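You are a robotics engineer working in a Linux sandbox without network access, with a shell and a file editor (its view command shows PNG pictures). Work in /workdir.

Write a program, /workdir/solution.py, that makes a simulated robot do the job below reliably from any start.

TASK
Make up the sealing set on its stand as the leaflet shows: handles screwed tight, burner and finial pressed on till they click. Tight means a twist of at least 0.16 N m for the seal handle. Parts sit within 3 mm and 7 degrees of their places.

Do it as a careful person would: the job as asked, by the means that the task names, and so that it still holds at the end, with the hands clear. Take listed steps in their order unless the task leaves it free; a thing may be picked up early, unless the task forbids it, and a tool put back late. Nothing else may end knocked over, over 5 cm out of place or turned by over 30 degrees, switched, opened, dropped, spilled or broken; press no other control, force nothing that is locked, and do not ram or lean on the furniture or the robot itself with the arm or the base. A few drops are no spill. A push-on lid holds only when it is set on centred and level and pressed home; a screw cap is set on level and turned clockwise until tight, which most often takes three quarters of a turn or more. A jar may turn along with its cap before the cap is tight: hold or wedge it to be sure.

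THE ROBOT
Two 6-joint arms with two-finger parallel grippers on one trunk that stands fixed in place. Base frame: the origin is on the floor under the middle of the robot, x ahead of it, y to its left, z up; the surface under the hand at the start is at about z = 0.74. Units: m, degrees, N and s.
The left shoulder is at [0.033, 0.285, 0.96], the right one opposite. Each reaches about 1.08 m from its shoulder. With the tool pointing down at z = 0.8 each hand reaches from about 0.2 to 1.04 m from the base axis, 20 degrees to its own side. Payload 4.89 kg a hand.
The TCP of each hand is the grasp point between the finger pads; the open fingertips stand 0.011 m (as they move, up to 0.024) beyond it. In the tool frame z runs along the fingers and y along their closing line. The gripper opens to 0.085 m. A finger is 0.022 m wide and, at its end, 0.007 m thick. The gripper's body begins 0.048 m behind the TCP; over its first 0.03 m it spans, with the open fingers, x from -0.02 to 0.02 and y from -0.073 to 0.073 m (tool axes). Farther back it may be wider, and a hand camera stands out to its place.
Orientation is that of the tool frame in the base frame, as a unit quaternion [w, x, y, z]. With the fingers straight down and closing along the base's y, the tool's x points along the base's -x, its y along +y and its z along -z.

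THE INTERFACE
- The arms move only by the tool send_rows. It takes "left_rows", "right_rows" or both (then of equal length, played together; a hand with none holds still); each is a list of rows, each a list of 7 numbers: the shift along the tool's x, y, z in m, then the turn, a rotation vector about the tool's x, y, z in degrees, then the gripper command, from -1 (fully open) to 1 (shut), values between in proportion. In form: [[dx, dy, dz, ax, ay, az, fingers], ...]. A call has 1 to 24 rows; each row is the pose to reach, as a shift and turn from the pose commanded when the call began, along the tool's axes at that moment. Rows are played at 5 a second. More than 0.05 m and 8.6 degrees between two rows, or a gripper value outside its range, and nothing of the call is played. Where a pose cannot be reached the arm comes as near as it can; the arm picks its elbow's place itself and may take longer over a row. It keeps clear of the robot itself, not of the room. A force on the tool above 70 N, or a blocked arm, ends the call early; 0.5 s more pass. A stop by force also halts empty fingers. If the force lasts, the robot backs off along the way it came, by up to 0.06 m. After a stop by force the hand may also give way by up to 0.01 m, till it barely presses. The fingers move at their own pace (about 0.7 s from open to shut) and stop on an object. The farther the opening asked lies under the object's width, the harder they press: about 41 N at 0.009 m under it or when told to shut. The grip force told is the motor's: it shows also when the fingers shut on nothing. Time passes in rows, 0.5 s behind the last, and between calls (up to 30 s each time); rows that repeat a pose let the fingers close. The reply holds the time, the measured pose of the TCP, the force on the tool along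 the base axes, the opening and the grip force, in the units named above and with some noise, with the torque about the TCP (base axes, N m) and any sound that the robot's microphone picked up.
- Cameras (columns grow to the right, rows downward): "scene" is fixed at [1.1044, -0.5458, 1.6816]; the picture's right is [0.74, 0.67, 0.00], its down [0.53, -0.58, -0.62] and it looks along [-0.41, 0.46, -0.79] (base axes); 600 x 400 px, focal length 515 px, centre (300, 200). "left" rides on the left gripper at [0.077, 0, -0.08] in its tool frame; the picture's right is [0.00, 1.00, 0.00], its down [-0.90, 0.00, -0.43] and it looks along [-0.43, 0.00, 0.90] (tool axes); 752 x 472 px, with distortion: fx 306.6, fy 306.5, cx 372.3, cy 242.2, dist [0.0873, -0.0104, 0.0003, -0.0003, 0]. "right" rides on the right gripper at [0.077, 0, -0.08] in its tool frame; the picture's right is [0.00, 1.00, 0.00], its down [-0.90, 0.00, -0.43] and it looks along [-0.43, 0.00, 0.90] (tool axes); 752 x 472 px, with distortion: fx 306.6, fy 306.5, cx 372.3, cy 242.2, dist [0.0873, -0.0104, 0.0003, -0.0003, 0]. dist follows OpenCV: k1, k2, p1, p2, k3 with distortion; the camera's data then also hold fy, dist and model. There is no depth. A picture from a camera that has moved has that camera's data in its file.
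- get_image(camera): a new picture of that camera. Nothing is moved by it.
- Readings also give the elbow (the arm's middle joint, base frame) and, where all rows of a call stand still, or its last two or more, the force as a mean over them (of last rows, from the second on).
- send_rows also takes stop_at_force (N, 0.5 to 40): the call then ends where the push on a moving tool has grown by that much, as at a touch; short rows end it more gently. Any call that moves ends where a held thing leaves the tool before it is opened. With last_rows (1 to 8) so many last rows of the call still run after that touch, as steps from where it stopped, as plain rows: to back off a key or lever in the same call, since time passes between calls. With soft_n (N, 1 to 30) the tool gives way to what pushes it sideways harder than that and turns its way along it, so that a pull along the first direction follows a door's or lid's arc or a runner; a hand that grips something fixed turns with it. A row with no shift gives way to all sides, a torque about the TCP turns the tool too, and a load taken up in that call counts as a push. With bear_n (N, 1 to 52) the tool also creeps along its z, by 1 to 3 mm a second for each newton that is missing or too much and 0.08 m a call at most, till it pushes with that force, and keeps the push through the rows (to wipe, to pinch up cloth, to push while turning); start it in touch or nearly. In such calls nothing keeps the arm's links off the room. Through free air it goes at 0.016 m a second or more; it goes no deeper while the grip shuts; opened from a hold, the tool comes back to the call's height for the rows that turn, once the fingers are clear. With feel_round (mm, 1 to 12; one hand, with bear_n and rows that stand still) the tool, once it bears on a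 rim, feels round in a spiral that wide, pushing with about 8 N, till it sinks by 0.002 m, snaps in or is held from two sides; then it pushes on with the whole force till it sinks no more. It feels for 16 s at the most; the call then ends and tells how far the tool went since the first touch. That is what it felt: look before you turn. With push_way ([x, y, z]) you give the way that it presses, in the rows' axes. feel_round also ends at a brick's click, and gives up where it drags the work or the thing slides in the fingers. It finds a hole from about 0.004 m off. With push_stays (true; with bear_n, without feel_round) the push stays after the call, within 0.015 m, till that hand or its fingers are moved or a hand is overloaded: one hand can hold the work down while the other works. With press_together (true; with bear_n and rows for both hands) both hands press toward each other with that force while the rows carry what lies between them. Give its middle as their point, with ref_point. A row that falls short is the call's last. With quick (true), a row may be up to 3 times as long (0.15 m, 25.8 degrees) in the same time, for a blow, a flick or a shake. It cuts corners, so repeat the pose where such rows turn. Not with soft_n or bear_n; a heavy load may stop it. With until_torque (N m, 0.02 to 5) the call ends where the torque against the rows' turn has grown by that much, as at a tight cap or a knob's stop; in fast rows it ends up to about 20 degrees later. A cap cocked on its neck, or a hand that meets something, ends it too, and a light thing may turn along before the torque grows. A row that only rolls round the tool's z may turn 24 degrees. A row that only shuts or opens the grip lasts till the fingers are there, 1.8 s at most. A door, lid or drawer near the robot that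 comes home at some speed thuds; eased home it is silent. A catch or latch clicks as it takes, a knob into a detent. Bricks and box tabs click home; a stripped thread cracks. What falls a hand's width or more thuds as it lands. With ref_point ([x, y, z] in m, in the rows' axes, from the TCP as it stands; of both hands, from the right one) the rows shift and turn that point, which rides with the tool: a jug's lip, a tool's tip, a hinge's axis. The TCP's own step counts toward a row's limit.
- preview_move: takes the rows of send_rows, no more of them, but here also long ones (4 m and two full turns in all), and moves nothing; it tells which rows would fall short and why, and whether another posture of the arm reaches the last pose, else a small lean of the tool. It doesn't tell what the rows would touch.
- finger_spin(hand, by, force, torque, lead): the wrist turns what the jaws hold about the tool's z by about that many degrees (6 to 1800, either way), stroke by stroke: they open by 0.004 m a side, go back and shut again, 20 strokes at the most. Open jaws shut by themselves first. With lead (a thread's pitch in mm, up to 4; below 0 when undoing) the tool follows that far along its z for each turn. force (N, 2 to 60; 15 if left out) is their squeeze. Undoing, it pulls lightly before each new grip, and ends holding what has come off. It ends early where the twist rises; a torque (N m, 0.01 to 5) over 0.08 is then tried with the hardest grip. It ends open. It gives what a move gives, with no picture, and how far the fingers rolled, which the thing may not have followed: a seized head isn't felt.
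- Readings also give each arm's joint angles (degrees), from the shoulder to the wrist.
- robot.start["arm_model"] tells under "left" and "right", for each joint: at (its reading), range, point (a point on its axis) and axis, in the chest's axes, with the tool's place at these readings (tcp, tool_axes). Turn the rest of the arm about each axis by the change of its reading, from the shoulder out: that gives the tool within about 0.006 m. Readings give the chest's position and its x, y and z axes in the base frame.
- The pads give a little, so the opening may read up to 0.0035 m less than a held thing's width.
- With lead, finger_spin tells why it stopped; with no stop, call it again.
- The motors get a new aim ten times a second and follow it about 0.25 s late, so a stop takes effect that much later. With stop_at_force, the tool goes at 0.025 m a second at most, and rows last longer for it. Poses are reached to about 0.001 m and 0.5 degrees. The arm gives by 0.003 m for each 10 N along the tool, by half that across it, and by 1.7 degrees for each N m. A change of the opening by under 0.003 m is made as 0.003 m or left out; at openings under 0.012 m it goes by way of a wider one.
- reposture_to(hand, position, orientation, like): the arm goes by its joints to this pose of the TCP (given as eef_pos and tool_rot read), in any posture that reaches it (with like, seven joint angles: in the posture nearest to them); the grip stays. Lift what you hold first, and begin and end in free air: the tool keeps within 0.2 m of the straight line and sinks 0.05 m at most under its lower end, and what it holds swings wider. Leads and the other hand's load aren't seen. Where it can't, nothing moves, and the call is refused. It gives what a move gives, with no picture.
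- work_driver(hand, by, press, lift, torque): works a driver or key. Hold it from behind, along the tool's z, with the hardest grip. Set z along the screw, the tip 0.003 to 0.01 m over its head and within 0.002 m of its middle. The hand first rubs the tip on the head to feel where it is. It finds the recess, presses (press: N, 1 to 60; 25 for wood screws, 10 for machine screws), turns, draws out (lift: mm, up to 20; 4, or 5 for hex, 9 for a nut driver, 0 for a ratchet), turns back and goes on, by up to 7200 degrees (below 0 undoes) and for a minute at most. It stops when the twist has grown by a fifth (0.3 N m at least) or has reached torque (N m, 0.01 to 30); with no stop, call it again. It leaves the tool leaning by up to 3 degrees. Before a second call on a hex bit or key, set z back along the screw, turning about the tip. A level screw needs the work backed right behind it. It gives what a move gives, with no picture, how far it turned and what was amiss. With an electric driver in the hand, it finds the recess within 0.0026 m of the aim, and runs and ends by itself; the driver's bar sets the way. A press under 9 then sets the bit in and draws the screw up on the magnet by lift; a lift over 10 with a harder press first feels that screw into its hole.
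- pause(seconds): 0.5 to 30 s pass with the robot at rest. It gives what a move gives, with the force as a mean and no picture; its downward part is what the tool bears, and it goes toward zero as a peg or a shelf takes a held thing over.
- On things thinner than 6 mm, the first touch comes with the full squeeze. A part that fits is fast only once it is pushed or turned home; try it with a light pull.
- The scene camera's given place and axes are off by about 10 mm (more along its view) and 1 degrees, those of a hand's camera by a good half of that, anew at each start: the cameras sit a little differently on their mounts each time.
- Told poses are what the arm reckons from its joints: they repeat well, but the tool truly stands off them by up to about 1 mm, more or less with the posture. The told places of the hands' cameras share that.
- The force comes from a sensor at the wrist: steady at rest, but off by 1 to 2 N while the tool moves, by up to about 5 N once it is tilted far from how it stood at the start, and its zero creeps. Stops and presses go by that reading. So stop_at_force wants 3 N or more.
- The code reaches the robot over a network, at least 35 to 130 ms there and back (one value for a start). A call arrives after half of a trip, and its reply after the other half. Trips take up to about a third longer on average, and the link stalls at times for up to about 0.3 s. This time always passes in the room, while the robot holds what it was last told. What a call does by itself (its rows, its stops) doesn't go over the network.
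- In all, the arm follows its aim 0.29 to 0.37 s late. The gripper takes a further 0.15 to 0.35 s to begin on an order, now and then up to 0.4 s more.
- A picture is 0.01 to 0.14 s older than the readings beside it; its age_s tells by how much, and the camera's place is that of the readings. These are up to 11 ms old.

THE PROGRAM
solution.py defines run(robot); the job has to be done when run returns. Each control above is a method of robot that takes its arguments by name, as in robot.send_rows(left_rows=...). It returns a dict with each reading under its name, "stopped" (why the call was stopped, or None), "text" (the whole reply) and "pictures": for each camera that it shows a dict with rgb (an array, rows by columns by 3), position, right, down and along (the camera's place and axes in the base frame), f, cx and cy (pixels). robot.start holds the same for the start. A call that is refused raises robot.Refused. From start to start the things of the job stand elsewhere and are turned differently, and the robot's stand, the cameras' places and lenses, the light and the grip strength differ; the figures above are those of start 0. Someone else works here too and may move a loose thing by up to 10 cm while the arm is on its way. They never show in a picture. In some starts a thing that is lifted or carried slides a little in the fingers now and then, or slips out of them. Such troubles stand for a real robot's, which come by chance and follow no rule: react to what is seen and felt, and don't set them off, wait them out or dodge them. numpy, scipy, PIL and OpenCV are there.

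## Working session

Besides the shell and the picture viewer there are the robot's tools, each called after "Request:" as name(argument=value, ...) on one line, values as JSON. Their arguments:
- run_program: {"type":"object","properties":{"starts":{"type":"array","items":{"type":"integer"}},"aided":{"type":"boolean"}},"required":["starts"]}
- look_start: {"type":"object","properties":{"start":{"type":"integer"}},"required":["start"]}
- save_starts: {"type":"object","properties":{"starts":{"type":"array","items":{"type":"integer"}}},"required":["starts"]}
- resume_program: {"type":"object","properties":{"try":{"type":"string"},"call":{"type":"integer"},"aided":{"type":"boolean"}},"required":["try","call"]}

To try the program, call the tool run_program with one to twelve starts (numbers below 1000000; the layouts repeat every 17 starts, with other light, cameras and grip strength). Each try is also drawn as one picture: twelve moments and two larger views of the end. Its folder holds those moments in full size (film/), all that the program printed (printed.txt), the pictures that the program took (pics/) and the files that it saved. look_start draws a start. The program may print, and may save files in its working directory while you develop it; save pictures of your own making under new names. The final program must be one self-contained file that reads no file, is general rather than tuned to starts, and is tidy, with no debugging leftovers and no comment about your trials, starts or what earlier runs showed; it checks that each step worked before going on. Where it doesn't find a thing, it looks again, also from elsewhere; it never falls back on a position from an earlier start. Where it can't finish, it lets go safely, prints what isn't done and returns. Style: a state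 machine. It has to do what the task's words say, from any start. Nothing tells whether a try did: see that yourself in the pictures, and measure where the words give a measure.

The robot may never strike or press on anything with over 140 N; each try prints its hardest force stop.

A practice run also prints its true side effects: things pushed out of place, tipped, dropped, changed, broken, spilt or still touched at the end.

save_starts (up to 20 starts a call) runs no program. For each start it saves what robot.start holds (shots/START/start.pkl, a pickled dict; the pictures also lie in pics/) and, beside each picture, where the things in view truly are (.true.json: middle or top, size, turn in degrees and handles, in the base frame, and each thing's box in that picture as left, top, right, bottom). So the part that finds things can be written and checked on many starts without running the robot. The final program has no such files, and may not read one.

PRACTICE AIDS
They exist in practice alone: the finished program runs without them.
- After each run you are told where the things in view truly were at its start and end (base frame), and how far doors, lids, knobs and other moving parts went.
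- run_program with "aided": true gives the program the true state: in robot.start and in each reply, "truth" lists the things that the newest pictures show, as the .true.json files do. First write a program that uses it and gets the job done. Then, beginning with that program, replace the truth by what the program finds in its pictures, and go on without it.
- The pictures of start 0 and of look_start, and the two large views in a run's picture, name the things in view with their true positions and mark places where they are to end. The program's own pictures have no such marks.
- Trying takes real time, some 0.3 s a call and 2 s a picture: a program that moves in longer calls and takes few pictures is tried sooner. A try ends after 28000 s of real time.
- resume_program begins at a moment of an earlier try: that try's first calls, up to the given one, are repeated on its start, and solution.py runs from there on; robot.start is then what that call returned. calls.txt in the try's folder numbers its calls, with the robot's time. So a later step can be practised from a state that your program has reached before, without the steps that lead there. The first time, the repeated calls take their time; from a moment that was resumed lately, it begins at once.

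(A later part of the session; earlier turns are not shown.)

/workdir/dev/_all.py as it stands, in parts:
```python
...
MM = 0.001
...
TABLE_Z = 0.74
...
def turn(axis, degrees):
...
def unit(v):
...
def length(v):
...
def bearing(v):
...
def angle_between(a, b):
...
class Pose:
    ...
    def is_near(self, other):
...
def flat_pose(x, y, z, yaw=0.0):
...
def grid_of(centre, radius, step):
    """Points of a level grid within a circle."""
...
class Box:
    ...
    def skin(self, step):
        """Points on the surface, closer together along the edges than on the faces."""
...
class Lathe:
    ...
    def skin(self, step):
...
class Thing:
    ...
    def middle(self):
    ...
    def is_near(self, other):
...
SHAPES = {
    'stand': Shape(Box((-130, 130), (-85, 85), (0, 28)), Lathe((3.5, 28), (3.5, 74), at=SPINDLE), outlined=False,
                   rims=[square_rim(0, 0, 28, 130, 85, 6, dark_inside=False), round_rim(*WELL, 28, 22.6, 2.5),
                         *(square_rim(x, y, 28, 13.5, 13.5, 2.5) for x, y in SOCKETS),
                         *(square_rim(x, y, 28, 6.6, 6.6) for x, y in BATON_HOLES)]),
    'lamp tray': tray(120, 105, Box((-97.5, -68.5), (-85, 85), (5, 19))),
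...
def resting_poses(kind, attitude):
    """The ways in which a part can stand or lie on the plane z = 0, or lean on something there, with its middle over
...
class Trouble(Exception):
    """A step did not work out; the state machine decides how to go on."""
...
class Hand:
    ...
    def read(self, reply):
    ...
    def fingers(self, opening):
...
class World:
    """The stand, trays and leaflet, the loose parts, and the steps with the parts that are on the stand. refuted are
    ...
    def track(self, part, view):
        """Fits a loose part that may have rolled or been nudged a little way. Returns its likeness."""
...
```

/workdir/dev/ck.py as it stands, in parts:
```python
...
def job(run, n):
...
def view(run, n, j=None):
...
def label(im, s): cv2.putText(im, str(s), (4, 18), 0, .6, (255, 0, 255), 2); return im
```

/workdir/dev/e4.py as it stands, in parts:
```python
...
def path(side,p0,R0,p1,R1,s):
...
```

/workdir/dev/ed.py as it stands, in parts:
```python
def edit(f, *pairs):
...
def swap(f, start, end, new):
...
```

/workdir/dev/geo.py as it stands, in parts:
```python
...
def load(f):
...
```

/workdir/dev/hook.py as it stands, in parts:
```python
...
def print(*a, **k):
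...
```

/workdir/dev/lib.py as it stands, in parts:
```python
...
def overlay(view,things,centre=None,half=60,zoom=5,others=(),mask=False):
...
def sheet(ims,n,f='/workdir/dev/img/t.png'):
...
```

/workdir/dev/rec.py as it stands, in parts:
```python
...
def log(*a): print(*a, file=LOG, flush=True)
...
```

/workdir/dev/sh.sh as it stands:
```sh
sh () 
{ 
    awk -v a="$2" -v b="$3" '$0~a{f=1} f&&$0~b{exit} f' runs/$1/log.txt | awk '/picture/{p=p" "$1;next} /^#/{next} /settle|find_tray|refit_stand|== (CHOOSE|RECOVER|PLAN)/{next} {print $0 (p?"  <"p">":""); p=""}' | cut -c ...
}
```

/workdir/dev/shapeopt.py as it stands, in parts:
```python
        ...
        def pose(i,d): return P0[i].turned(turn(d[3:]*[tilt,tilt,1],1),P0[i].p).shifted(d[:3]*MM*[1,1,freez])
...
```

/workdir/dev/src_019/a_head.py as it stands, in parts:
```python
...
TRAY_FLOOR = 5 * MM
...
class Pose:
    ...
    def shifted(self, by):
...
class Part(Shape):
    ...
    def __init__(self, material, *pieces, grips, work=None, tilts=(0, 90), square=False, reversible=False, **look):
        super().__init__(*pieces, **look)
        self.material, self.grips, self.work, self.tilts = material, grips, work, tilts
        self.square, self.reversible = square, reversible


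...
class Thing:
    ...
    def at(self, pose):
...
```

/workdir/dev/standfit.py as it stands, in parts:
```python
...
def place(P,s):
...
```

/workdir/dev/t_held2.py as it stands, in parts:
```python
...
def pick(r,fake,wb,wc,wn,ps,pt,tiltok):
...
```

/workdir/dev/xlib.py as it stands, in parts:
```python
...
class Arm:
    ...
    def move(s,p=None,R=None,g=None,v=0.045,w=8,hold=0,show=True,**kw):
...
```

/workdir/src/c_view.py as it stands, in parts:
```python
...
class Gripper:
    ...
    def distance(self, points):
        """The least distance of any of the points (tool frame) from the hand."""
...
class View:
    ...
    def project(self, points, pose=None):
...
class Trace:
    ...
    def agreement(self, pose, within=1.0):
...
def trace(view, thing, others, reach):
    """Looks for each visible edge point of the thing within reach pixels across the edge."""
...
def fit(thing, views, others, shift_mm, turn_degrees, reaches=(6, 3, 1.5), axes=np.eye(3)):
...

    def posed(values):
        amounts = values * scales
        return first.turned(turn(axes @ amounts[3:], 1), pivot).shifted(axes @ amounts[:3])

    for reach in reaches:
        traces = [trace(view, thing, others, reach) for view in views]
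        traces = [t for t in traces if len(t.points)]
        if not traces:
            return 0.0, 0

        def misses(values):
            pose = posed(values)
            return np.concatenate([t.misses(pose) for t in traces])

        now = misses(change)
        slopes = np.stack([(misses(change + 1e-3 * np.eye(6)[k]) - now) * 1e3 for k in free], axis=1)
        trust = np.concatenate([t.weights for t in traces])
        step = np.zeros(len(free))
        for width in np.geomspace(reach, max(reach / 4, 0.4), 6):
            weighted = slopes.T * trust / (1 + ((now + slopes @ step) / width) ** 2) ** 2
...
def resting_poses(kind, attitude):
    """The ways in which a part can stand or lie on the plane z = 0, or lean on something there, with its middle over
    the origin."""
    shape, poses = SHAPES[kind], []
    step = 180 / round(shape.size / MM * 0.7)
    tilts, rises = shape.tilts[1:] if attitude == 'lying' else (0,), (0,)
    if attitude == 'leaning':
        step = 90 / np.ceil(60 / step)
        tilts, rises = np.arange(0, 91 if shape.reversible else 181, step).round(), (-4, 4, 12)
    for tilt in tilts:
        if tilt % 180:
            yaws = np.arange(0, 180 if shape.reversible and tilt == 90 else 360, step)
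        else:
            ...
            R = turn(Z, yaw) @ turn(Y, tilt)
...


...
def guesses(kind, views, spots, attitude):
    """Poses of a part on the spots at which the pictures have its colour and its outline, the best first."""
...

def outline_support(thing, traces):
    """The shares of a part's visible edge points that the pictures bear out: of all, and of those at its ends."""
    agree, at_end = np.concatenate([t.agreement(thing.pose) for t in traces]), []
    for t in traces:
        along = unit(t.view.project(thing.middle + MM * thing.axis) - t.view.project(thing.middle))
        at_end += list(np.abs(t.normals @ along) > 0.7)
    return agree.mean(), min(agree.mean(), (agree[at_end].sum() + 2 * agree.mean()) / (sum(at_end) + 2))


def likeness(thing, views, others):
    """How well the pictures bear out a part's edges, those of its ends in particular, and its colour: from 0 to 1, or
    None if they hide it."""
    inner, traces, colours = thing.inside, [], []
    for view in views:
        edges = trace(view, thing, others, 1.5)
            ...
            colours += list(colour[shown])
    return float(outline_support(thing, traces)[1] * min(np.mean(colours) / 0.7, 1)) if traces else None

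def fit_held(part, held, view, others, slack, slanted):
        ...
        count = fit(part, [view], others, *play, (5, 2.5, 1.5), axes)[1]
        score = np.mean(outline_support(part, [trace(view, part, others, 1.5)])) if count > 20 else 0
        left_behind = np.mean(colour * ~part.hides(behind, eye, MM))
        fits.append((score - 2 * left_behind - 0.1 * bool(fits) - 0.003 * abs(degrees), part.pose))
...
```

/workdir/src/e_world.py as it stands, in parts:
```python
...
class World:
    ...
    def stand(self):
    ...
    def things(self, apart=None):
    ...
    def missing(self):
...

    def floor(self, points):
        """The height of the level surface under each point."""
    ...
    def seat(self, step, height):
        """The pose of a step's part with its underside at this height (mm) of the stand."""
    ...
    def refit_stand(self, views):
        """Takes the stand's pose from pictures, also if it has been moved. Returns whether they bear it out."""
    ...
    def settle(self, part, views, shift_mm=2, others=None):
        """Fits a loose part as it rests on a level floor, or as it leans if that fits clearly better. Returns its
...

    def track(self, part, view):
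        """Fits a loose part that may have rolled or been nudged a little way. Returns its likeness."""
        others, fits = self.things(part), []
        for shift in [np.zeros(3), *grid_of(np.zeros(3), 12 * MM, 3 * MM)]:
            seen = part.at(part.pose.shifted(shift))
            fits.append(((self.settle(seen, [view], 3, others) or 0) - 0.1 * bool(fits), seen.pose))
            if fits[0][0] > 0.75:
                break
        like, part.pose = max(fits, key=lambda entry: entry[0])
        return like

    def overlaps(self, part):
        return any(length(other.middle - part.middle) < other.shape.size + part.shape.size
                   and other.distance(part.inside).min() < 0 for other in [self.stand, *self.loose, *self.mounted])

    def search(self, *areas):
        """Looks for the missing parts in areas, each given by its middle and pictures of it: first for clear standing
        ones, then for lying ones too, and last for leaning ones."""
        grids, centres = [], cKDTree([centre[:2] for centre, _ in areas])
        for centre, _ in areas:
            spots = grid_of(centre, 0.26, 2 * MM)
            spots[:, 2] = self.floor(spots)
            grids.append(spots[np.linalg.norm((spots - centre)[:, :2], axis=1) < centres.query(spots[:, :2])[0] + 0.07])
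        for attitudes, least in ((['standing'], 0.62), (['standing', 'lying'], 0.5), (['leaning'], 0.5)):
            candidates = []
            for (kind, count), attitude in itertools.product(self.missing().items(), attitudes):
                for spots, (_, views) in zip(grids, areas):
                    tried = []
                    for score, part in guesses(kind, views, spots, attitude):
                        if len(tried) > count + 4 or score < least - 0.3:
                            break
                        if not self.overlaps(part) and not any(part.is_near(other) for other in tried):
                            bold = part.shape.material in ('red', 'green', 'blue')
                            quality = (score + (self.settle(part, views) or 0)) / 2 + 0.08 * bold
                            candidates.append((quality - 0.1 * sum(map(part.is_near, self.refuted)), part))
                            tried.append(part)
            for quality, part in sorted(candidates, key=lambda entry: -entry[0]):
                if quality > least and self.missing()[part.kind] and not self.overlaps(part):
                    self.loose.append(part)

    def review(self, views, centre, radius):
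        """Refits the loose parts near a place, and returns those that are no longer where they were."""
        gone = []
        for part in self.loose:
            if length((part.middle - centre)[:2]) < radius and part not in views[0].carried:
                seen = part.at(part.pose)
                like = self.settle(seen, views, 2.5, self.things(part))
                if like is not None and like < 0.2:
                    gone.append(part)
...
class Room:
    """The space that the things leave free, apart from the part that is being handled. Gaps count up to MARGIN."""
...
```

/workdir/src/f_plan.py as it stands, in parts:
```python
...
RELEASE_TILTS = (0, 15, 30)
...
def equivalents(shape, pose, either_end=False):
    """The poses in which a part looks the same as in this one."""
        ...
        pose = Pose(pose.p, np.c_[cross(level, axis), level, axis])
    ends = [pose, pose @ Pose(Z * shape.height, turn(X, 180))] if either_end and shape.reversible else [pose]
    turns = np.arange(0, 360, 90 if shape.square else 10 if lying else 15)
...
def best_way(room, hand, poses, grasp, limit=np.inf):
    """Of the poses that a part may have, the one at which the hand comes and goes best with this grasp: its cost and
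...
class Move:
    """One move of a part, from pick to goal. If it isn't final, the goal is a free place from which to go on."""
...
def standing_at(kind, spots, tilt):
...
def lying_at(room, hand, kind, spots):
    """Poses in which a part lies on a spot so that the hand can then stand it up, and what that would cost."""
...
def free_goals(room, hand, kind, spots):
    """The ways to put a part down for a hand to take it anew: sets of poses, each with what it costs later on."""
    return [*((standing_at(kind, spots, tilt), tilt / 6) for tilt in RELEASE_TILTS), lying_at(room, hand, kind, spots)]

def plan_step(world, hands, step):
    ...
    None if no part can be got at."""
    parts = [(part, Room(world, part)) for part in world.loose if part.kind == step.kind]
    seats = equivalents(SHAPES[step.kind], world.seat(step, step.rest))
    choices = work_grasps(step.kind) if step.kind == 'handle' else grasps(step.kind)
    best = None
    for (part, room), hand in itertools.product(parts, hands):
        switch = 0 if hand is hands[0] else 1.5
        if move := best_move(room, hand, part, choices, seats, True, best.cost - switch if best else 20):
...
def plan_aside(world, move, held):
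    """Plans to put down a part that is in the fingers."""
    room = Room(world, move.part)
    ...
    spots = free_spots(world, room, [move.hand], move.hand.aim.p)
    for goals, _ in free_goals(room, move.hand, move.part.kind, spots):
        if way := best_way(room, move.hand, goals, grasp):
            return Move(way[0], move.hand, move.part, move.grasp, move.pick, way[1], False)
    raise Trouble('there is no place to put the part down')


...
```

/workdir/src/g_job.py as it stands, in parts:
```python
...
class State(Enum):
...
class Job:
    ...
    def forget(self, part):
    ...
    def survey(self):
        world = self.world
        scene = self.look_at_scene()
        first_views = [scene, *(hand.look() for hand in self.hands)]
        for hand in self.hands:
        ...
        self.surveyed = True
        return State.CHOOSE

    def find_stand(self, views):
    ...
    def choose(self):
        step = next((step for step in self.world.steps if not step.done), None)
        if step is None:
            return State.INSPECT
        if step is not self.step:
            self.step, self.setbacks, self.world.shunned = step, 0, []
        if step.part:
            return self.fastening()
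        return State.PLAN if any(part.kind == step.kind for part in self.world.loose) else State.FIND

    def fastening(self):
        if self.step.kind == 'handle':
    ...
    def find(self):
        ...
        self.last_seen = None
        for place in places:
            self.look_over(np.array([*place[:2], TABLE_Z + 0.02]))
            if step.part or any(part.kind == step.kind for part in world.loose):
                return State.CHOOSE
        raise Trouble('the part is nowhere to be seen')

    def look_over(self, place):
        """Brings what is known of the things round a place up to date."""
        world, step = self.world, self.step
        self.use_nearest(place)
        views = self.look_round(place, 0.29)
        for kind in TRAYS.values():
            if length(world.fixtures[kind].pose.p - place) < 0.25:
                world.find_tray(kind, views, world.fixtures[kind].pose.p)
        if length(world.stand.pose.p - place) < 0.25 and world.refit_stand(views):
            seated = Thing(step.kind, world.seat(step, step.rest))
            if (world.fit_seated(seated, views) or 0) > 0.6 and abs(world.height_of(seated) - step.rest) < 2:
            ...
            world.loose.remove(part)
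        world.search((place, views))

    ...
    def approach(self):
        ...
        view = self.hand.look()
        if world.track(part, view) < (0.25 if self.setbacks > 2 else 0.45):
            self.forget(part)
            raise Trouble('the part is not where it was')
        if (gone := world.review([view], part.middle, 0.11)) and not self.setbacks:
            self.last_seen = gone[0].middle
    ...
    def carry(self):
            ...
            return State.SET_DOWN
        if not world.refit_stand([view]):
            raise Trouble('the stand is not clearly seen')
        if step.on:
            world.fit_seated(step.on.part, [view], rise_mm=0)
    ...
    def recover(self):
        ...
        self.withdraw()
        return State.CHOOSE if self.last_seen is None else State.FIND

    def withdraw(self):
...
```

```bash
cd /workdir/dev && python3 - <<'EOF'
from ed import *
swap('c_view.py','def outline_support','    inner, traces, colours','''def outline_support(thing, traces):
    """The shares of a part's visible edge points that the pictures bear out: of all, of those at its ends, and of
    those at its head."""
    agree, at_end = np.concatenate([t.agreement(thing.pose) for t in traces]), []
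    for t in traces:
        along = unit(t.view.project(thing.middle + MM * thing.axis) - t.view.project(thing.middle))
        at_end += list(np.abs(t.normals @ along) > 0.7)
    at_head = (np.concatenate([t.points[:, 2] for t in traces]) > 0.6 * thing.shape.height) | thing.shape.reversible
    return agree.mean(), *((agree[group].sum() + 2 * agree.mean()) / (sum(group) + 2) for group in (at_end, at_head))


def likeness(thing, views, others):
    """How well the pictures bear out all of a part's outline and its colour: from 0 to 1, or None if they hide it."""
''')
edit('c_view.py','float(outline_support(thing, traces)[1] * min(','float(min(outline_support(thing, traces)) * min(',
'''        score = np.mean(outline_support(part, [trace(view, part, others, 1.5)])) if count > 20 else 0
''','''        whole, ends, _ = outline_support(part, [trace(view, part, others, 1.5)]) if count > 20 else (0, 0, 0)
        score = (whole + min(whole, ends)) / 2
''','(-4, 4, 12)','(-10, -3, 4, 11)')
swap('e_world.py','    def overlaps','    def review','''    def overlaps(self, part):
        """Whether a part would be inside another one, or deeper in the stand than its holes allow."""
        return self.stand.distance(part.middle[None])[0] < 2 * MM or any(
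            length(other.middle - part.middle) < other.shape.size + part.shape.size
            and other.distance(part.inside).min() < 0 for other in self.loose + self.mounted)

    def search(self, *areas, dropped=None):
        """Looks for the missing parts in areas, each given by its middle and pictures of it: first for clear standing
        ones, then for lying ones too. Parts of the kind that may have been dropped can also lean on something."""
        grids, centres = [], cKDTree([centre[:2] for centre, _ in areas])
        for centre, views in areas:
            spots = grid_of(centre, 0.2 if dropped else 0.26, 2 * MM)
            spots[:, 2] = self.floor(spots)
            own = np.linalg.norm((spots - centre)[:, :2], axis=1) < centres.query(spots[:, :2])[0] + 0.07
            grids.append((spots[own], views))
        found = []
        for attitude, least in (('standing', 0.62), ('lying', 0.62), ('leaning', 0.5)):
            for kind, (spots, views) in itertools.product(self.missing(), grids):
                if attitude != 'leaning' or kind == dropped:
                    found += self.candidates(kind, views, spots, attitude)
            for quality, part in sorted(found, key=lambda entry: -entry[0]):
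                if quality > least and self.missing()[part.kind] and not self.overlaps(part):
                    self.loose.append(part)

    def candidates(self, kind, views, spots, attitude):
        """The best guesses at a part, fitted, each with its quality."""
        found, most = [], self.missing()[kind] + (24 if attitude == 'leaning' else 4)
        for score, part in guesses(kind, views, spots, attitude):
            if len(found) > most or score < 0.2:
                break
            if not self.overlaps(part) and not any(part.is_near(other) for _, other in found):
                bold = part.shape.material in ('red', 'green', 'blue')
                quality = (score + (self.settle(part, views) or 0)) / 2 + 0.08 * bold
                found.append((quality - 0.1 * sum(map(part.is_near, self.refuted)), part))
        return found

''')
edit('g_job.py','world.search((place, views))','world.search((place, views), dropped=step.kind)')
EOF
cat > t_find.py <<'EOF'
"""search on the first place(s) of each recorded FIND"""
from ck import *
import re
ims=[]; k=0
def ortho(W):
    R=W.stand.pose.R; good=flat_pose(*W.stand.pose.p[:2],TABLE_Z,bearing(R[:,0])); return np.abs(R@R.T-np.eye(3)).max()<.01
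for d in sorted(glob.glob(f'/workdir/runs/{sys.argv[1]}')):
    run=os.path.basename(d); L=open(d+'/log.txt').read()
    for m in re.finditer(r'(stopped on its way|slipped out)\n== RECOVER.*\n(?:#.*\n)*(?:== CHOOSE.*\n)?== FIND \[([^]]*)\] after call (\d+)\n((?:#.*\n)*)',L):
        k+=1
        if k%2!=int(sys.argv[2]): continue
        n0=int(m[3]); j=job(run,n0); W=j.world; st=j.step
        if len(sys.argv)>3 and f'{run[9:]}:{n0}' not in sys.argv[3:]: continue
        if not ortho(W): continue
        V=[view(run,int(n),j) for n in re.findall(r'#(\d+) picture',m[4])]; j.use_nearest=lambda p:0; j.look_round=lambda *a:V
        had=list(W.loose); t0=time.time(); j.look_over(np.array([*j.last_seen[:2],TABLE_Z+.02])); new=[p for p in W.loose if not any(p is h for h in had)]
        if st.part: continue
        print(run[9:],n0,st.name,'%.0fs'%(time.time()-t0),*['%s t%.0f z%.0f d%.0f %.2f'%(p.kind,p.tilt,(p.skin[:,2].min()-W.floor(p.middle[None])[0])*1000,length((p.middle-j.last_seen)[:2])*1000,likeness(p,V,W.things(p)) or 0) for p in new],dict(W.missing()) or '',flush=True)
        for p in new:
            if p.tilt>0: ims.append(label(cv2.resize(overlay(V[1],[p],p.middle,int(p.shape.size*1000)+18,4),(190,190),interpolation=cv2.INTER_AREA),f'{run[9:]} {n0}'))
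pickle.dump(ims,open(f'/tmp/ims{sys.argv[2]}.pkl','wb'))
EOF
(timeout 570 python3 t_find.py '020*' 0 >o1.txt 2>&1 & timeout 570 python3 t_find.py '020*' 1 > o2.txt 2>&1; wait); sort -k1,1n -k2,2n o1.txt o2.txt; python3 -c "
from lib import *
sheet(pickle.load(open('/tmp/ims0.pkl','rb'))+pickle.load(open('/tmp/ims1.pkl','rb')),10)"
```

```text
34 67 die 2 1s die t0 z0 d90 0.84 
34 128 ferrule 2 0s ferrule t0 z0 d46 0.95 
34 158 ferrule 3 1s ferrule t0 z0 d36 0.94 
34 187 handle 1 1s handle t0 z0 d100 0.98 
34 243 handle 2 0s handle t0 z0 d17 0.95 
34 354 lamp 49s lamp t100 z-10 d7 0.73 
34 498 lamp 0s lamp t0 z0 d31 0.85 
34 528 burner 1s burner t0 z0 d131 0.79 
34 603 red spool 0s red spool t0 z0 d47 0.95 
34 633 finial 11s {'finial': 1}
35 53 die 1 19s die t18 z-10 d6 0.75 
35 83 die 2 2s die t90 z0 d131 0.91 
35 183 ferrule 3 1s ferrule t0 z0 d140 0.95 
35 253 handle 2 1s handle t0 z0 d68 0.75 
35 377 lamp 42s lamp t100 z-10 d7 0.82 
35 507 lamp 44s lamp t136 z-16 d12 0.86 
35 610 burner 1s burner t0 z0 d145 0.86 
36 52 die 1 57s die t51 z-1 d59 0.88 
36 87 die 2 69s die t48 z-14 d9 0.88 
36 296 die 3 3s die t90 z0 d116 0.88 
36 352 ferrule 3 0s 
36 424 handle 3 0s 
36 509 lamp 1s lamp t0 z0 d91 0.88 
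36 540 burner 31s {'burner': 1}
36 636 snuffer 1s snuffer t0 z0 d68 0.96 
36 666 green spool 1s green spool t0 z0 d113 0.96 
36 696 red spool 0s red spool t26 z0 d69 0.95 
36 726 finial 1s finial t0 z0 d127 0.94 
36 798 baton 3 (green) 11s green baton t74 z-3 d194 0.79 
42 83 die 3 58s die t141 z4 d163 0.67 
42 157 ferrule 3 14s {'ferrule': 1}
42 390 handle 1 0s 
42 511 lamp 1s lamp t0 z0 d66 0.86 
42 540 burner 28s {'burner': 1}
42 624 snuffer 17s snuffer t90 z0 d109 0.65 
```

View /workdir/dev/img/t.png

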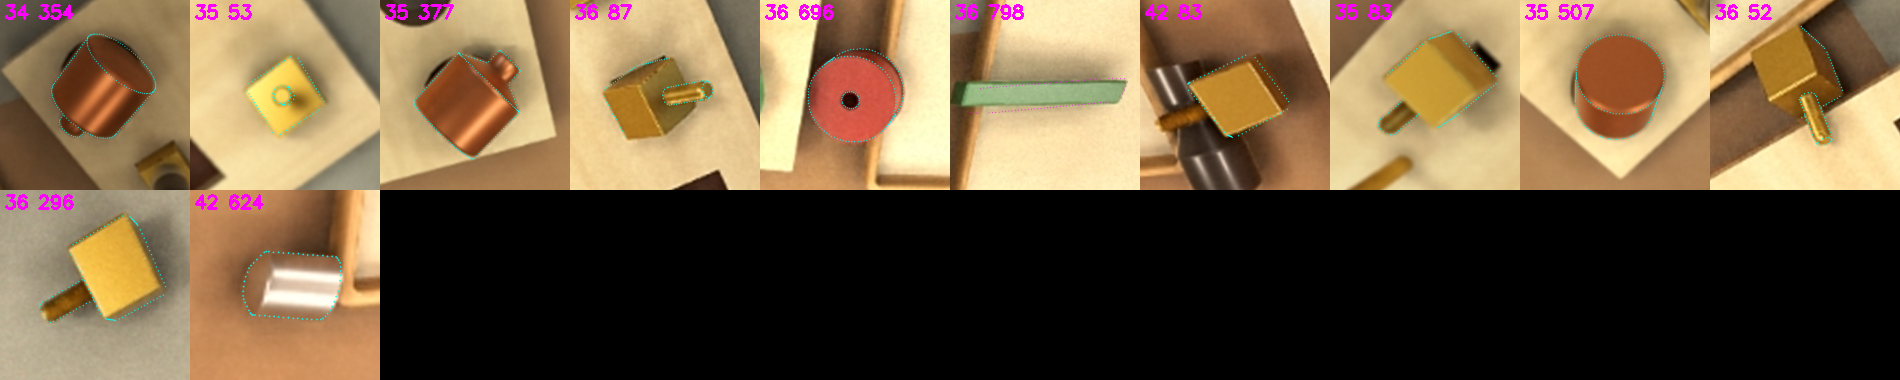

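```bash
cd /workdir/dev && cat > t1.py <<'EOF'
from ck import *
run='020_start42'; j=job(run,83); W=j.world; V=[view(run,n,j) for n in (85,87,89)]
j.use_nearest=lambda p:0; j.look_round=lambda *a:V
f=World.candidates
def g(self,kind,views,spots,att):
    t0=time.time(); r=f(self,kind,views,spots,att); print(att,kind,len(r),'%.1f'%(time.time()-t0))
    for q,p in sorted(r,key=lambda e:-e[0])[:7]: print('  %.2f'%q,'like %.2f'%(likeness(p,V,W.things()) or 0),p.middle*1000,round(p.tilt),round(bearing(p.axis)))
    return r
World.candidates=g
j.look_over(np.array([*j.last_seen[:2],TABLE_Z+.02]))
print([(p.kind,p.middle*1000,round(p.tilt)) for p in W.loose if p.kind=='handle'])
p=W.loose[-1]; sheet([overlay(v,[p],p.middle,50,4) for v in V],3)
EOF
python3 t1.py
```

```text
standing die 2 0.5
  0.36 like 0.39 [815.2  139.84 764.5 ] 0 0
  0.30 like 0.28 [810.4  148.33 765.6 ] 4 -112
lying die 4 1.8
  0.35 like 0.37 [824.89 142.64 752.9 ] 90 15
  0.30 like 0.22 [804.86 134.76 752.9 ] 90 -151
  0.22 like 0.17 [811.57 146.97 752.9 ] 90 111
  0.21 like 0.20 [824.7 146.2 752.9] 90 29
leaning die 26 53.4
  0.63 like 0.92 [816.68 137.85 749.89] 159 -53
  0.50 like 0.67 [813.45 140.39 765.05] 141 -57
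  0.48 like 0.67 [811.96 142.34 760.42] 154 -58
  0.44 like 0.60 [810.6  145.56 772.05] 141 -59
  0.40 like 0.48 [824.16 145.38 763.9 ] 90 28
  0.39 like 0.43 [807.27 151.01 764.41] 128 118
  0.39 like 0.43 [810.52 145.34 754.91] 129 124
[('handle', array([699.32,  25.91, 779.  ]), 0), ('handle', array([729.51, -90.  , 779.  ]), 0), ('handle', array([835.47, 123.26, 753.03]), 86)]
```

View /workdir/dev/img/t.png

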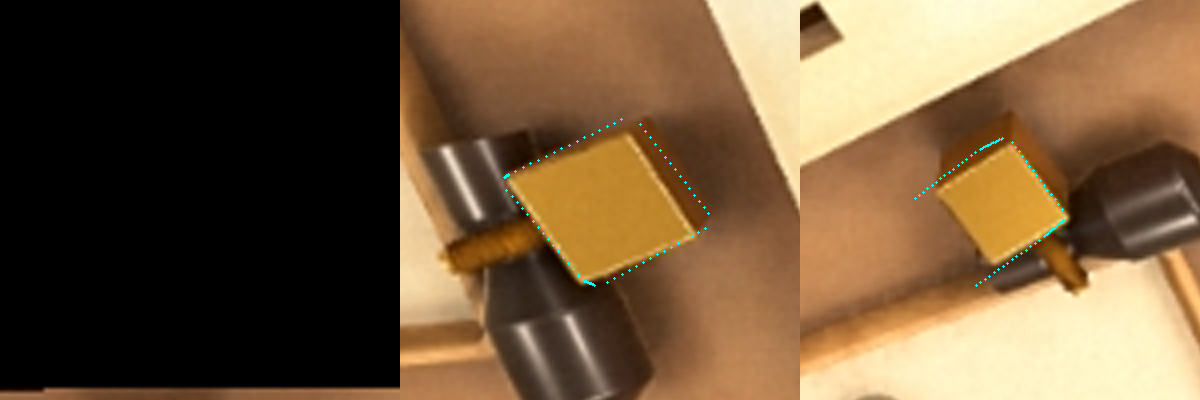

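```bash
cd /workdir/dev && cat > t1.py <<'EOF'
from ck import *
import cProfile,pstats
run='020_start42'; j=job(run,83); W=j.world; V=[view(run,n,j) for n in (85,87,89)]
R=turn(Z,-53)@turn(Y,159); c=np.array([816.68,137.85,749.89])*MM-R[:,2]*11.5*MM
R=turn(Z,-53)@turn(Y,69); p=Thing('die',Pose(c-R[:,2]*13*MM,R)); print(W.overlaps(p),W.settle(p,V),p.middle*1000,p.tilt,W.overlaps(p))
h=W.loose[[t.tilt>45 for t in W.loose].index(True)]; print(h.distance(p.inside).min(),likeness(h,V,[p]))
spots=grid_of(np.array([*j.last_seen[:2],0]),.2,2*MM); spots[:,2]=W.floor(spots)
cProfile.run("G=guesses('die',V,spots,'leaning')",'/tmp/p'); pstats.Stats('/tmp/p').sort_stats('cumtime').print_stats(7)
print(len(G),len(resting_poses('die','leaning')),[(k,round(s,2)) for k,(s,q) in enumerate(G) if length(q.middle-p.middle)<.008 and angle_between(q.axis,p.axis)<20][:5],G[0][0],G[60][0])
EOF
python3 t1.py | cut -c1-150 | grep -v '^$'
```

```text
True 0.6167802866940046 [820.23 132.28 764.75] 69.0 True
-0.0008580464024846733 0.379611462199626
Mon Jan  4 04:22:21 2027    /tmp/p
         64318037 function calls in 72.098 seconds
   Ordered by: cumulative time
   List reduced from 138 to 7 due to restriction <7>
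   ncalls  tottime  percall  cumtime  percall filename:lineno(function)
        1    0.000    0.000   72.098   72.098 {built-in method builtins.exec}
        1    0.000    0.000   72.098   72.098 <string>:1(<module>)
        1    3.662    3.662   72.098   72.098 /workdir/dev/_all.py:813(guesses)
    44876    0.618    0.000   44.857    0.001 /workdir/dev/_all.py:280(edges)
    44876    4.387    0.000   21.713    0.000 /workdir/dev/_all.py:178(edges)
    44876    4.223    0.000   20.254    0.000 /workdir/dev/_all.py:128(edges)
   543266    5.284    0.000   15.574    0.000 /workdir/dev/_all.py:101(line)
1543 1528 [(2, np.float64(0.45)), (4, np.float64(0.43)), (8, np.float64(0.42)), (25, np.float64(0.38)), (94, np.float64(0.32))] 0.46490364437651654 0.
```

```bash
cd /workdir/dev && python3 - <<'EOF'
from ed import *
edit('e_world.py','and other.distance(part.inside).min() < 0 for other','and np.mean(other.distance(part.inside) < 0) > 0.1 for other')
edit('f_plan.py','''    parts = [(part, Room(world, part)) for part in world.loose if part.kind == step.kind]
    seats = equivalents(SHAPES[step.kind], world.seat(step, step.rest))
''','''    seats = equivalents(SHAPES[step.kind], world.seat(step, step.rest))
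    parts = [part for part in world.loose if part.kind == step.kind]
    in_the_way = [part for part in parts if np.linalg.norm((part.skin - seats[0].p)[:, :2], axis=1).min() < 0.02]
    parts = [(part, Room(world, part)) for part in in_the_way or parts]
''','''    """Plans to put down a part that is in the fingers."""''','''    """Plans to put down a part that is in the fingers: in a free place, or else where it came from."""''',
'''    for goals, _ in free_goals(room, move.hand, move.part.kind, spots):
        if way := best_way(room, move.hand, goals, grasp):
            return Move(way[0], move.hand, move.part, move.grasp, move.pick, way[1], False)
    raise Trouble('there is no place to put the part down')
''','''    ways = (best_way(room, move.hand, goals, grasp) for goals, _ in free_goals(room, move.hand, move.part.kind, spots))
    cost, goal = next(filter(None, ways), (move.cost, move.pick))
    return Move(cost, move.hand, move.part, move.grasp, move.pick, goal, False)
''','''    return [*((standing_at(kind, spots, tilt), tilt / 6) for tilt in RELEASE_TILTS), lying_at(room, hand, kind, spots)]''',
'''    standing = [(standing_at(kind, spots, tilt), tilt / 6) for tilt in RELEASE_TILTS]
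    return [*standing, lying_at(room, hand, kind, spots)]''')
swap('g_job.py','''        if step.part:
            return self.fastening()''','    def fastening','''        if self.last_seen is not None or not world.has_part(step):
            return State.FIND
        return self.fastening() if step.part else State.PLAN

''')
edit('g_job.py','''        step = next((step for step in self.world.steps if not step.done), None)
''','''        world = self.world
        step = next((step for step in world.steps if not step.done), None)
''','self.step, self.setbacks, self.world.shunned = step','self.step, self.setbacks, world.shunned = step',
'''        for place in places:
            self.look_over(np.array([*place[:2], TABLE_Z + 0.02]))
            if step.part or any(part.kind == step.kind for part in world.loose):
                return State.CHOOSE
        raise Trouble('the part is nowhere to be seen')

    def look_over(self, place):
        """Brings what is known of the things round a place up to date."""
        world, step = self.world, self.step
''','''        for place in places:
            for part in self.look_over(place):
                if part.kind == step.kind and part.tilt > 1 and length((part.middle - place)[:2]) > 0.05:
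                    world.loose = [other for other in world.loose if other is not part]
                    self.look_over(part.middle)
            if not world.missing()[step.kind]:
                break
        if not world.has_part(step):
            raise Trouble('the part is nowhere to be seen')
        return State.CHOOSE

    def look_over(self, place):
        """Brings what is known of the things round a place up to date. Returns the parts newly found."""
        world, step, place = self.world, self.step, np.array([*place[:2], TABLE_Z + 0.02])
''','''        world.search((place, views), dropped=step.kind)''','''        return world.search((place, views), dropped=step.kind)''',
'''        if length(world.stand.pose.p - place) < 0.25 and world.refit_stand(views):
''','''        if length(world.stand.pose.p - place) < 0.25 and world.refit_stand(views) and not step.part:
''','''        if not world.refit_stand([view]):
            raise''','''        if not world.refit_stand([view]):
            self.last_seen = world.stand.middle
            raise''','''        return State.CHOOSE if self.last_seen is None else State.FIND
''','''        return State.CHOOSE
''')
edit('e_world.py','''    def floor(self''','''    def has_part(self, step):
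        return step.part is not None or any(part.kind == step.kind for part in self.loose)

    def floor(self''','''Parts of the kind that may have been dropped can also lean on something."""''','''Parts of the kind that may have been dropped can also lean on something.
        Returns those found."""''','''        found = []
        for attitude, least''','''        found, known = [], len(self.loose)
        for attitude, least''','''                    self.loose.append(part)

    def candidates''','''                    self.loose.append(part)
        return self.loose[known:]

    def candidates''')
EOF
(python3 t_sv.py '01[569]*' 0 & python3 t_sv.py '01[569]*' 1; wait) | cut -c1-200 | grep -v " 19 {} \[\(('handle', 86)\)\?\]"; python3 t_find.py '020*' 0 42:83;  python3 t_find.py '020*' 1 42:83; cd ..; . dev/sh.sh; sh 020_start36 '!!! burner' 'PLAN .snuffer' | grep -v "fit_seated.*like 0.[0-4]\|like None\|^==" | cut -c1-170; sh 020_start42 '!!! snuffer' 'does not go in' | grep -v "fit_seated.*like 0.[0-4]\|like None\|^==" | cut -c1-170
```

```text
42 83 die 3 55s die t159 z-14 d166 0.92 
!!! burner, CARRY: the left arm was stopped on its way
   search 27.1s missing {}
       burner [756.87 277.22 751.83] tilt 60.0 az -71 yaw -70.7
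   plan_step 10.2s: left cost 22.7 pitch 90 tip [-6.45  6.72 15.52] open 37.2 final False pick [756.87 277.22 751.83] tilt 60.0 az -71 yaw 60.2 goal [577.43 196.56 752.5 
!!! burner, APPROACH: there is less room for the fingers than there seemed to be  < #548>
   search 0.0s missing {}  < #552 #554 #556>
   plan_step 9.6s: left cost 26.5 pitch 90 tip [-3.52  6.48 14.97] open 37.9 final False pick [759.96 283.56 751.83] tilt 60.0 az -70 yaw 74.4 goal [553.19 206.6  752.5 ]
   fit_held 0.3s: d=[0.12 0.02 0.18] turn=[ 0.15  0.09 -0.11] sup=(0.45849230885505676, 124)  < #564>
   lower_to 0.0s: short 0.9 slid 0.2
   plan_step 5.4s: left cost 19.3 pitch 45 tip [-3.  0.  4.] open 35.0 final True pick [553.19 206.6  752.5 ] tilt 90.0 az -45 yaw 45.0 goal [709.15  59.11 795.75] tilt 0
!!! burner, APPROACH: the part is not where it was  < #570>
   search 2.6s missing {}  < #574 #576 #578>
       burner [509.8  186.61 758.38] tilt 125.0 az -18 yaw 161.7
   plan_step 14.5s: left cost 18.9 pitch 90 tip [3. 0. 6.] open 35.0 final False pick [509.8  186.61 758.38] tilt 125.0 az -18 yaw 161.7 goal [549.03 216.56 752.5 ] tilt 
   fit_held 0.0s: d=[ 0.32 -0.11 -1.62] turn=[-0.    0.44 -0.07] sup=(0.7096773982048035, 155)  < #586>
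   lower_to 0.0s: short 1.7 slid -1.7
   plan_step 11.1s: left cost 13.6 pitch 60 tip [ 3.  0. 10.] open 35.0 final False pick [549.03 216.56 752.5 ] tilt 90.0 az 0 yaw 0.0 goal [563.65 156.67 743.24] tilt 15
   fit_held 0.0s: d=[-1.09 -0.09  0.24] turn=[ 0.09 -0.92 -0.16] sup=(0.8281736373901367, 127)  < #598>
   lower_to 0.0s: short -1.3 slid -0.3
   plan_step 0.4s: left cost 2.8 pitch 0 tip [0. 0. 4.] open 35.0 final True pick [563.23 156.56 740.  ] tilt 0.0 az -169 yaw -15.0 goal [709.15  59.11 795.75] tilt 0.0 a
   fit_held 0.0s: d=[ 0.03 -0.1   0.01] turn=[ 0.04  0.05 -0.  ] sup=(0.9006388187408447, 135)  < #610>
   fit_seated 0.0s: lamp like 0.79 d=[ 0.23 -0.17  0.  ] at [93.86 43.17 14.  ]
   lower_to 0.0s: short -0.0 slid 0.0
   plan_fastening 0.2s: left cost 0.0 pitch 0 tip [ 0.   0.  15.5] open 19.4 final True pick [709.66  58.76 795.71] tilt 0.0 az 0 yaw -16.9 goal [709.66  58.76 795.71] ti
   fit_seated 0.0s: burner like 0.84 d=[-0.31  0.25  0.71] at [94.01 43.54 56.71]  < #616>
   fit_seated 0.0s: burner like 0.84 d=[0.08 0.13 2.06] at [94.15 43.5  56.06]  < #626>
!!! snuffer, CARRY: the left arm was stopped on its way
   search 1.9s missing {}
       snuffer [772.31 427.45 749.3 ] tilt 90.0 az -85 yaw -84.5
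   plan_step 6.0s: left cost 16.9 pitch 60 tip [ 0.  0. 14.] open 27.8 final False pick [772.31 427.45 749.3 ] tilt 90.0 az -85 yaw 32.0 goal [630.97 520.23 747.41] tilt 
!!! snuffer, APPROACH: the part is not where it was  < #632>
   search 2.0s missing {}
       snuffer [773.81 404.92 749.3 ] tilt 90.0 az 95 yaw 94.5
   plan_step 7.6s: left cost 18.3 pitch 90 tip [-3.  0.  2.] open 27.8 final False pick [773.81 404.92 749.3 ] tilt 90.0 az 95 yaw -148.9 goal [822.07 586.39 749.3 ] tilt
   fit_held 0.0s: d=[ 0.15  0.1  -0.77] turn=[0.   0.04 0.05] sup=(0.903678834438324, 68)  < #648>
   lower_to 0.0s: short 0.5 slid -0.8
   plan_step 6.6s: left cost 14.1 pitch 60 tip [ 0.  0. 12.] open 27.8 final False pick [822.07 586.39 749.3 ] tilt 90.0 az -152 yaw -35.7 goal [630.28 520.19 747.41] til
   fit_held 0.0s: d=[-0.16  0.15 -0.54] turn=[-0.06 -0.12 -0.11] sup=(0.9242424368858337, 66)  < #660>
   lower_to 0.0s: short 3.6 slid -0.3
   plan_step 0.6s: left cost 1.8 pitch 0 tip [0. 0. 6.] open 27.8 final True pick [630.55 520.35 745.02] tilt 0.0 az 173 yaw 30.0 goal [843.88 332.04 808.59] tilt 0.0 az 
   fit_held 0.1s: d=[-0.02  0.19  3.78] turn=[-0.  0.  0.] sup=(0.6828378438949585, 66)  < #672>
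   fit_seated 0.0s: burner like 0.53 d=[-0.02  0.02  0.  ] at [90.82 41.62 54.  ]
   lower_to 0.0s: short 9.2 slid 3.8
   lower_to 0.0s: short 9.1 slid 3.8
   lower_to 0.0s: short 10.3 slid 3.8
```

```bash
cd /workdir/dev && cat > t1.py <<'EOF'
from ck import *
import re
run='020_start42'; L=open(f'../runs/{run}/log.txt').read(); ims=[]
for m in list(re.finditer(r'== APPROACH \[snuffer\] after call (\d+)\n(?:#\d+ t=.*\n)*#(\d+) picture',L))[1:5]:
    n=int(m[2]); j=job(run,int(m[1])); W=j.world; v=view(run,n,j); p=next(p for p in W.loose if p.kind=='snuffer'); p0=p.pose
    for flip in (0,1):
        p.pose=p0@Pose(Z*p.shape.height,turn(X,180)) if flip else p0
        l=W.track(p,v); print(n,flip,round(l,2),np.array(outline_support(p,[trace(v,p,W.things(p),1.5)])))
        ims.append(label(overlay(v,[p],p.middle,58,2),f'{n} {flip} {l:.2f}'))
sheet(ims,8)
EOF
python3 t1.py
```

```text
632 0 0.31 [0.9  0.91 0.86]
632 1 0.2 [0.57 0.5  0.65]
642 0 0.6 [0.89 0.93 0.98]
642 1 0.49 [0.85 0.81 0.67]
654 0 0.75 [0.87 0.86 0.78]
654 1 0.94 [0.94 0.96 0.96]
666 0 0.47 [0.59 0.66 0.62]
666 1 0.71 [0.84 0.92 0.73]
```

View /workdir/dev/img/t.png

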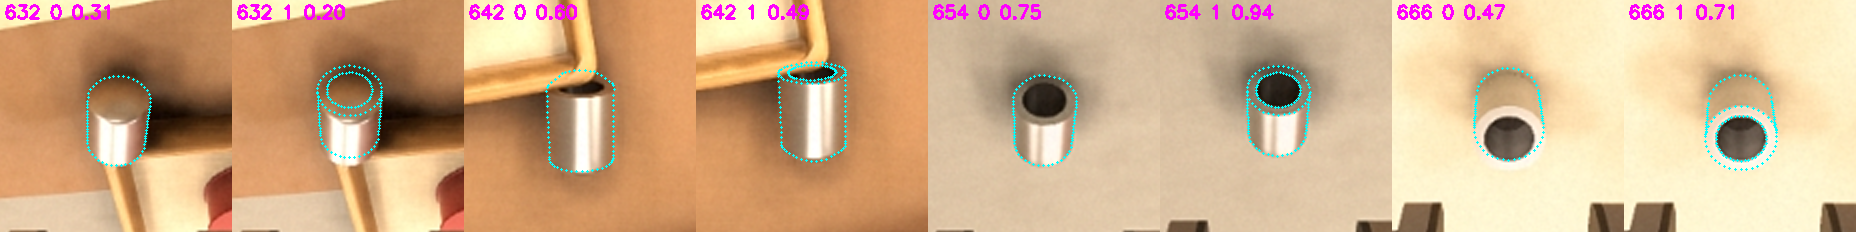

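```bash
cd /workdir/dev && python3 - <<'EOF'
from ed import *
swap('e_world.py','    def track','    def search','''    def track(self, part, view):
        """Fits a loose part that may have rolled or been nudged a little way, or lie the other way round. Returns its
        likeness."""
        others = self.things(part)

        def fitted(pose, handicap=0.1):
            seen = part.at(pose)
            return (self.settle(seen, [view], 3, others) or 0) - handicap, seen.pose

        fits = [fitted(part.pose, 0), fitted(part.pose @ part.shape.reversal)]
        if fits[0][0] < 0.75:
            fits += [fitted(part.pose.shifted(shift)) for shift in grid_of(np.zeros(3), 12 * MM, 3 * MM)]
        like, part.pose = max(fits, key=lambda entry: entry[0])
        return like

    def times_refuted(self, part):
        return sum(other.kind == part.kind and length(other.middle - part.middle) < 4 * MM for other in self.refuted)

    def overlaps(self, part):
        """Whether a part would be inside another one, in the table or a tray, or deeper in the stand than its holes
        allow."""
        floor = self.floor(part.middle[None])[0]
        return (part.middle[2] < floor + 2 * MM or part.skin[:, 2].min() < min(floor, TABLE_Z + TRAY_FLOOR) - 6 * MM
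                or any(length(other.middle - part.middle) < other.shape.size + part.shape.size
                       and np.mean(other.distance(part.inside) < 0) > 0.1 for other in self.loose + self.mounted))

''')
edit('e_world.py','0.1 * sum(map(part.is_near, self.refuted))','0.1 * self.times_refuted(part)')
edit('a_head.py','''        self.square, self.reversible = square, reversible
''','''        self.square, self.reversible, self.reversal = square, reversible, Pose(Z * self.height, turn(X, 180))
''')
edit('f_plan.py','pose @ Pose(Z * shape.height, turn(X, 180))]','pose @ shape.reversal]')
edit('c_view.py','''    return float(min(outline_support(thing, traces)) * min(np.mean(colours) / 0.7, 1)) if traces else None
''','''    if not traces:
        return None
    mirrored = 0.3 if thing.shape.material == 'steel' else 0
    return float(min(outline_support(thing, traces)) * min(np.mean(colours) / 0.7 + mirrored, 1))
''')
edit('g_job.py','''        if world.track(part, view) < (0.25 if self.setbacks > 2 else 0.45):
            self.forget(part)
            raise Trouble('the part is not where it was')
''','''        if world.track(part, view) < (0.25 if world.times_refuted(part) else 0.45):
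            self.forget(part)
            raise Trouble('the part is not where it was')
        if angle_between(part.axis, self.move.pick.R[:, 2]) > 45:
            raise Trouble('the part lies the other way round')
''')
EOF
cat > t_fp.py <<'EOF'
"""best false candidates: search for each kind in FIND views with all known parts in place"""
from ck import *
import re
k=0; S={}
for d in sorted(glob.glob('/workdir/runs/0[12][09]*')):
    run=os.path.basename(d)
    if not os.path.exists(d+'/ckend.pkl'): continue
    L=open(d+'/log.txt').read()
    for m in re.finditer(r'== FIND \[([^]]*)\] after call (\d+)\n((?:#.*\n)*)(?:   .*\n)*   search.*missing \{\}\n(?:   .*\n)*== CHOOSE.* (\d+)\n',L):
        k+=1
        if k%2!=int(sys.argv[1]): continue
        j0=job(run,int(m[2])); j=job(run,int(m[4])); W=j.world; R=W.stand.pose.R
        if np.abs(R@R.T-np.eye(3)).max()>.002 or j0.last_seen is None: continue
        V=[view(run,int(n),j) for n in re.findall(r'#(\d+) picture',m[3])]
        spots=grid_of(np.array([*j0.last_seen[:2],0]),.2,2*MM); spots[:,2]=W.floor(spots)
        for kind in ('ferrule','snuffer','finial'):
            for att in ('standing','lying')+('leaning',)*(k%6<2):
                c=[(q,p) for q,p in W.candidates(kind,V,spots,att) if not W.overlaps(p)]
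                q,p=max(c,key=lambda e:e[0],default=(0,None)); S.setdefault((kind,att),[]).append(round(float(q),2))
                if q>.48: print(run,m[2],kind,att,round(q,2),p.middle*1000,round(p.tilt),flush=True)
for k,v in S.items(): print(k,len(v),sorted(v)[-4:])
EOF
(timeout 570 python3 t_fp.py 0 >o1.txt 2>&1 & timeout 570 python3 t_fp.py 1 > o2.txt 2>&1; wait); cat o1.txt o2.txt
```

```text
019_start24 110 snuffer leaning 0.49 [ 765.05 -145.39  764.98] 36
020_start34 243 ferrule leaning 0.56 [ 578.79 -158.73  762.94] 68
020_start34 243 snuffer leaning 0.5 [ 646.95 -134.92  752.17] 54
020_start35 183 ferrule leaning 0.53 [762.7  -35.02 790.63] 45
020_start35 183 snuffer leaning 0.58 [ 678.75 -348.79  764.98] 36
020_start35 183 finial leaning 0.5 [706.82 -54.83 789.5 ] 112
020_start36 296 finial standing 0.52 [659.27 -67.61 777.  ] 0
020_start36 296 finial lying 0.49 [660.42 -65.2  776.7 ] 90
020_start36 424 ferrule leaning 0.49 [ 600.48 -165.56  748.63] 45
020_start36 424 snuffer leaning 0.54 [ 635.45 -165.65  759.98] 36
020_start36 424 finial lying 0.49 [663.94 -57.01 776.7 ] 90
020_start36 424 finial leaning 0.49 [664.32 -57.17 773.7 ] 90
020_start36 540 finial lying 0.48 [662.05 -55.68 776.7 ] 90
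020_start36 666 ferrule leaning 0.74 [661.84  18.94 790.63] 45
020_start36 666 snuffer standing 0.56 [626.5   29.23 753.  ] 0
020_start36 666 snuffer leaning 0.67 [660.03  17.85 787.98] 36
020_start36 726 snuffer lying 0.51 [640.98  41.98 749.3 ] 90
020_start42 140 ferrule leaning 0.59 [594.19  -9.19 754.45] 90
019_start20 51 ferrule leaning 0.58 [ 702.04 -229.85  762.  ] 0
019_start20 51 snuffer leaning 0.62 [ 701.41 -232.22  768.58] 126
019_start33 63 ferrule leaning 0.53 [835.37 -38.25 757.  ] 0
019_start33 63 snuffer leaning 0.57 [835.81 -40.72 761.27] 25
019_start33 63 finial leaning 0.6 [ 825.29 -204.3   768.52] 45
020_start34 498 finial leaning 0.56 [845.4  -51.88 787.7 ] 90
020_start35 253 ferrule leaning 0.55 [ 581.02 -233.17  748.94] 68
020_start36 52 ferrule lying 0.58 [ 520.06 -117.85  751.27] 103
020_start36 352 ferrule standing 0.78 [ 656.95 -217.77  751.  ] 0
020_start36 352 finial lying 0.49 [662.61 -56.1  776.7 ] 90
020_start36 509 snuffer leaning 0.5 [647.03  44.71 759.98] 36
020_start36 509 finial leaning 0.49 [662.45 -57.02 773.7 ] 90
020_start36 696 ferrule leaning 0.57 [643.29   7.62 760.48] 22
020_start36 696 snuffer leaning 0.56 [660.46  18.25 787.17] 54
020_start42 83 ferrule lying 0.48 [617.94 382.33 750.45] 90
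020_start42 185 ferrule leaning 0.5 [628.54 -80.82 747.45] 90
```

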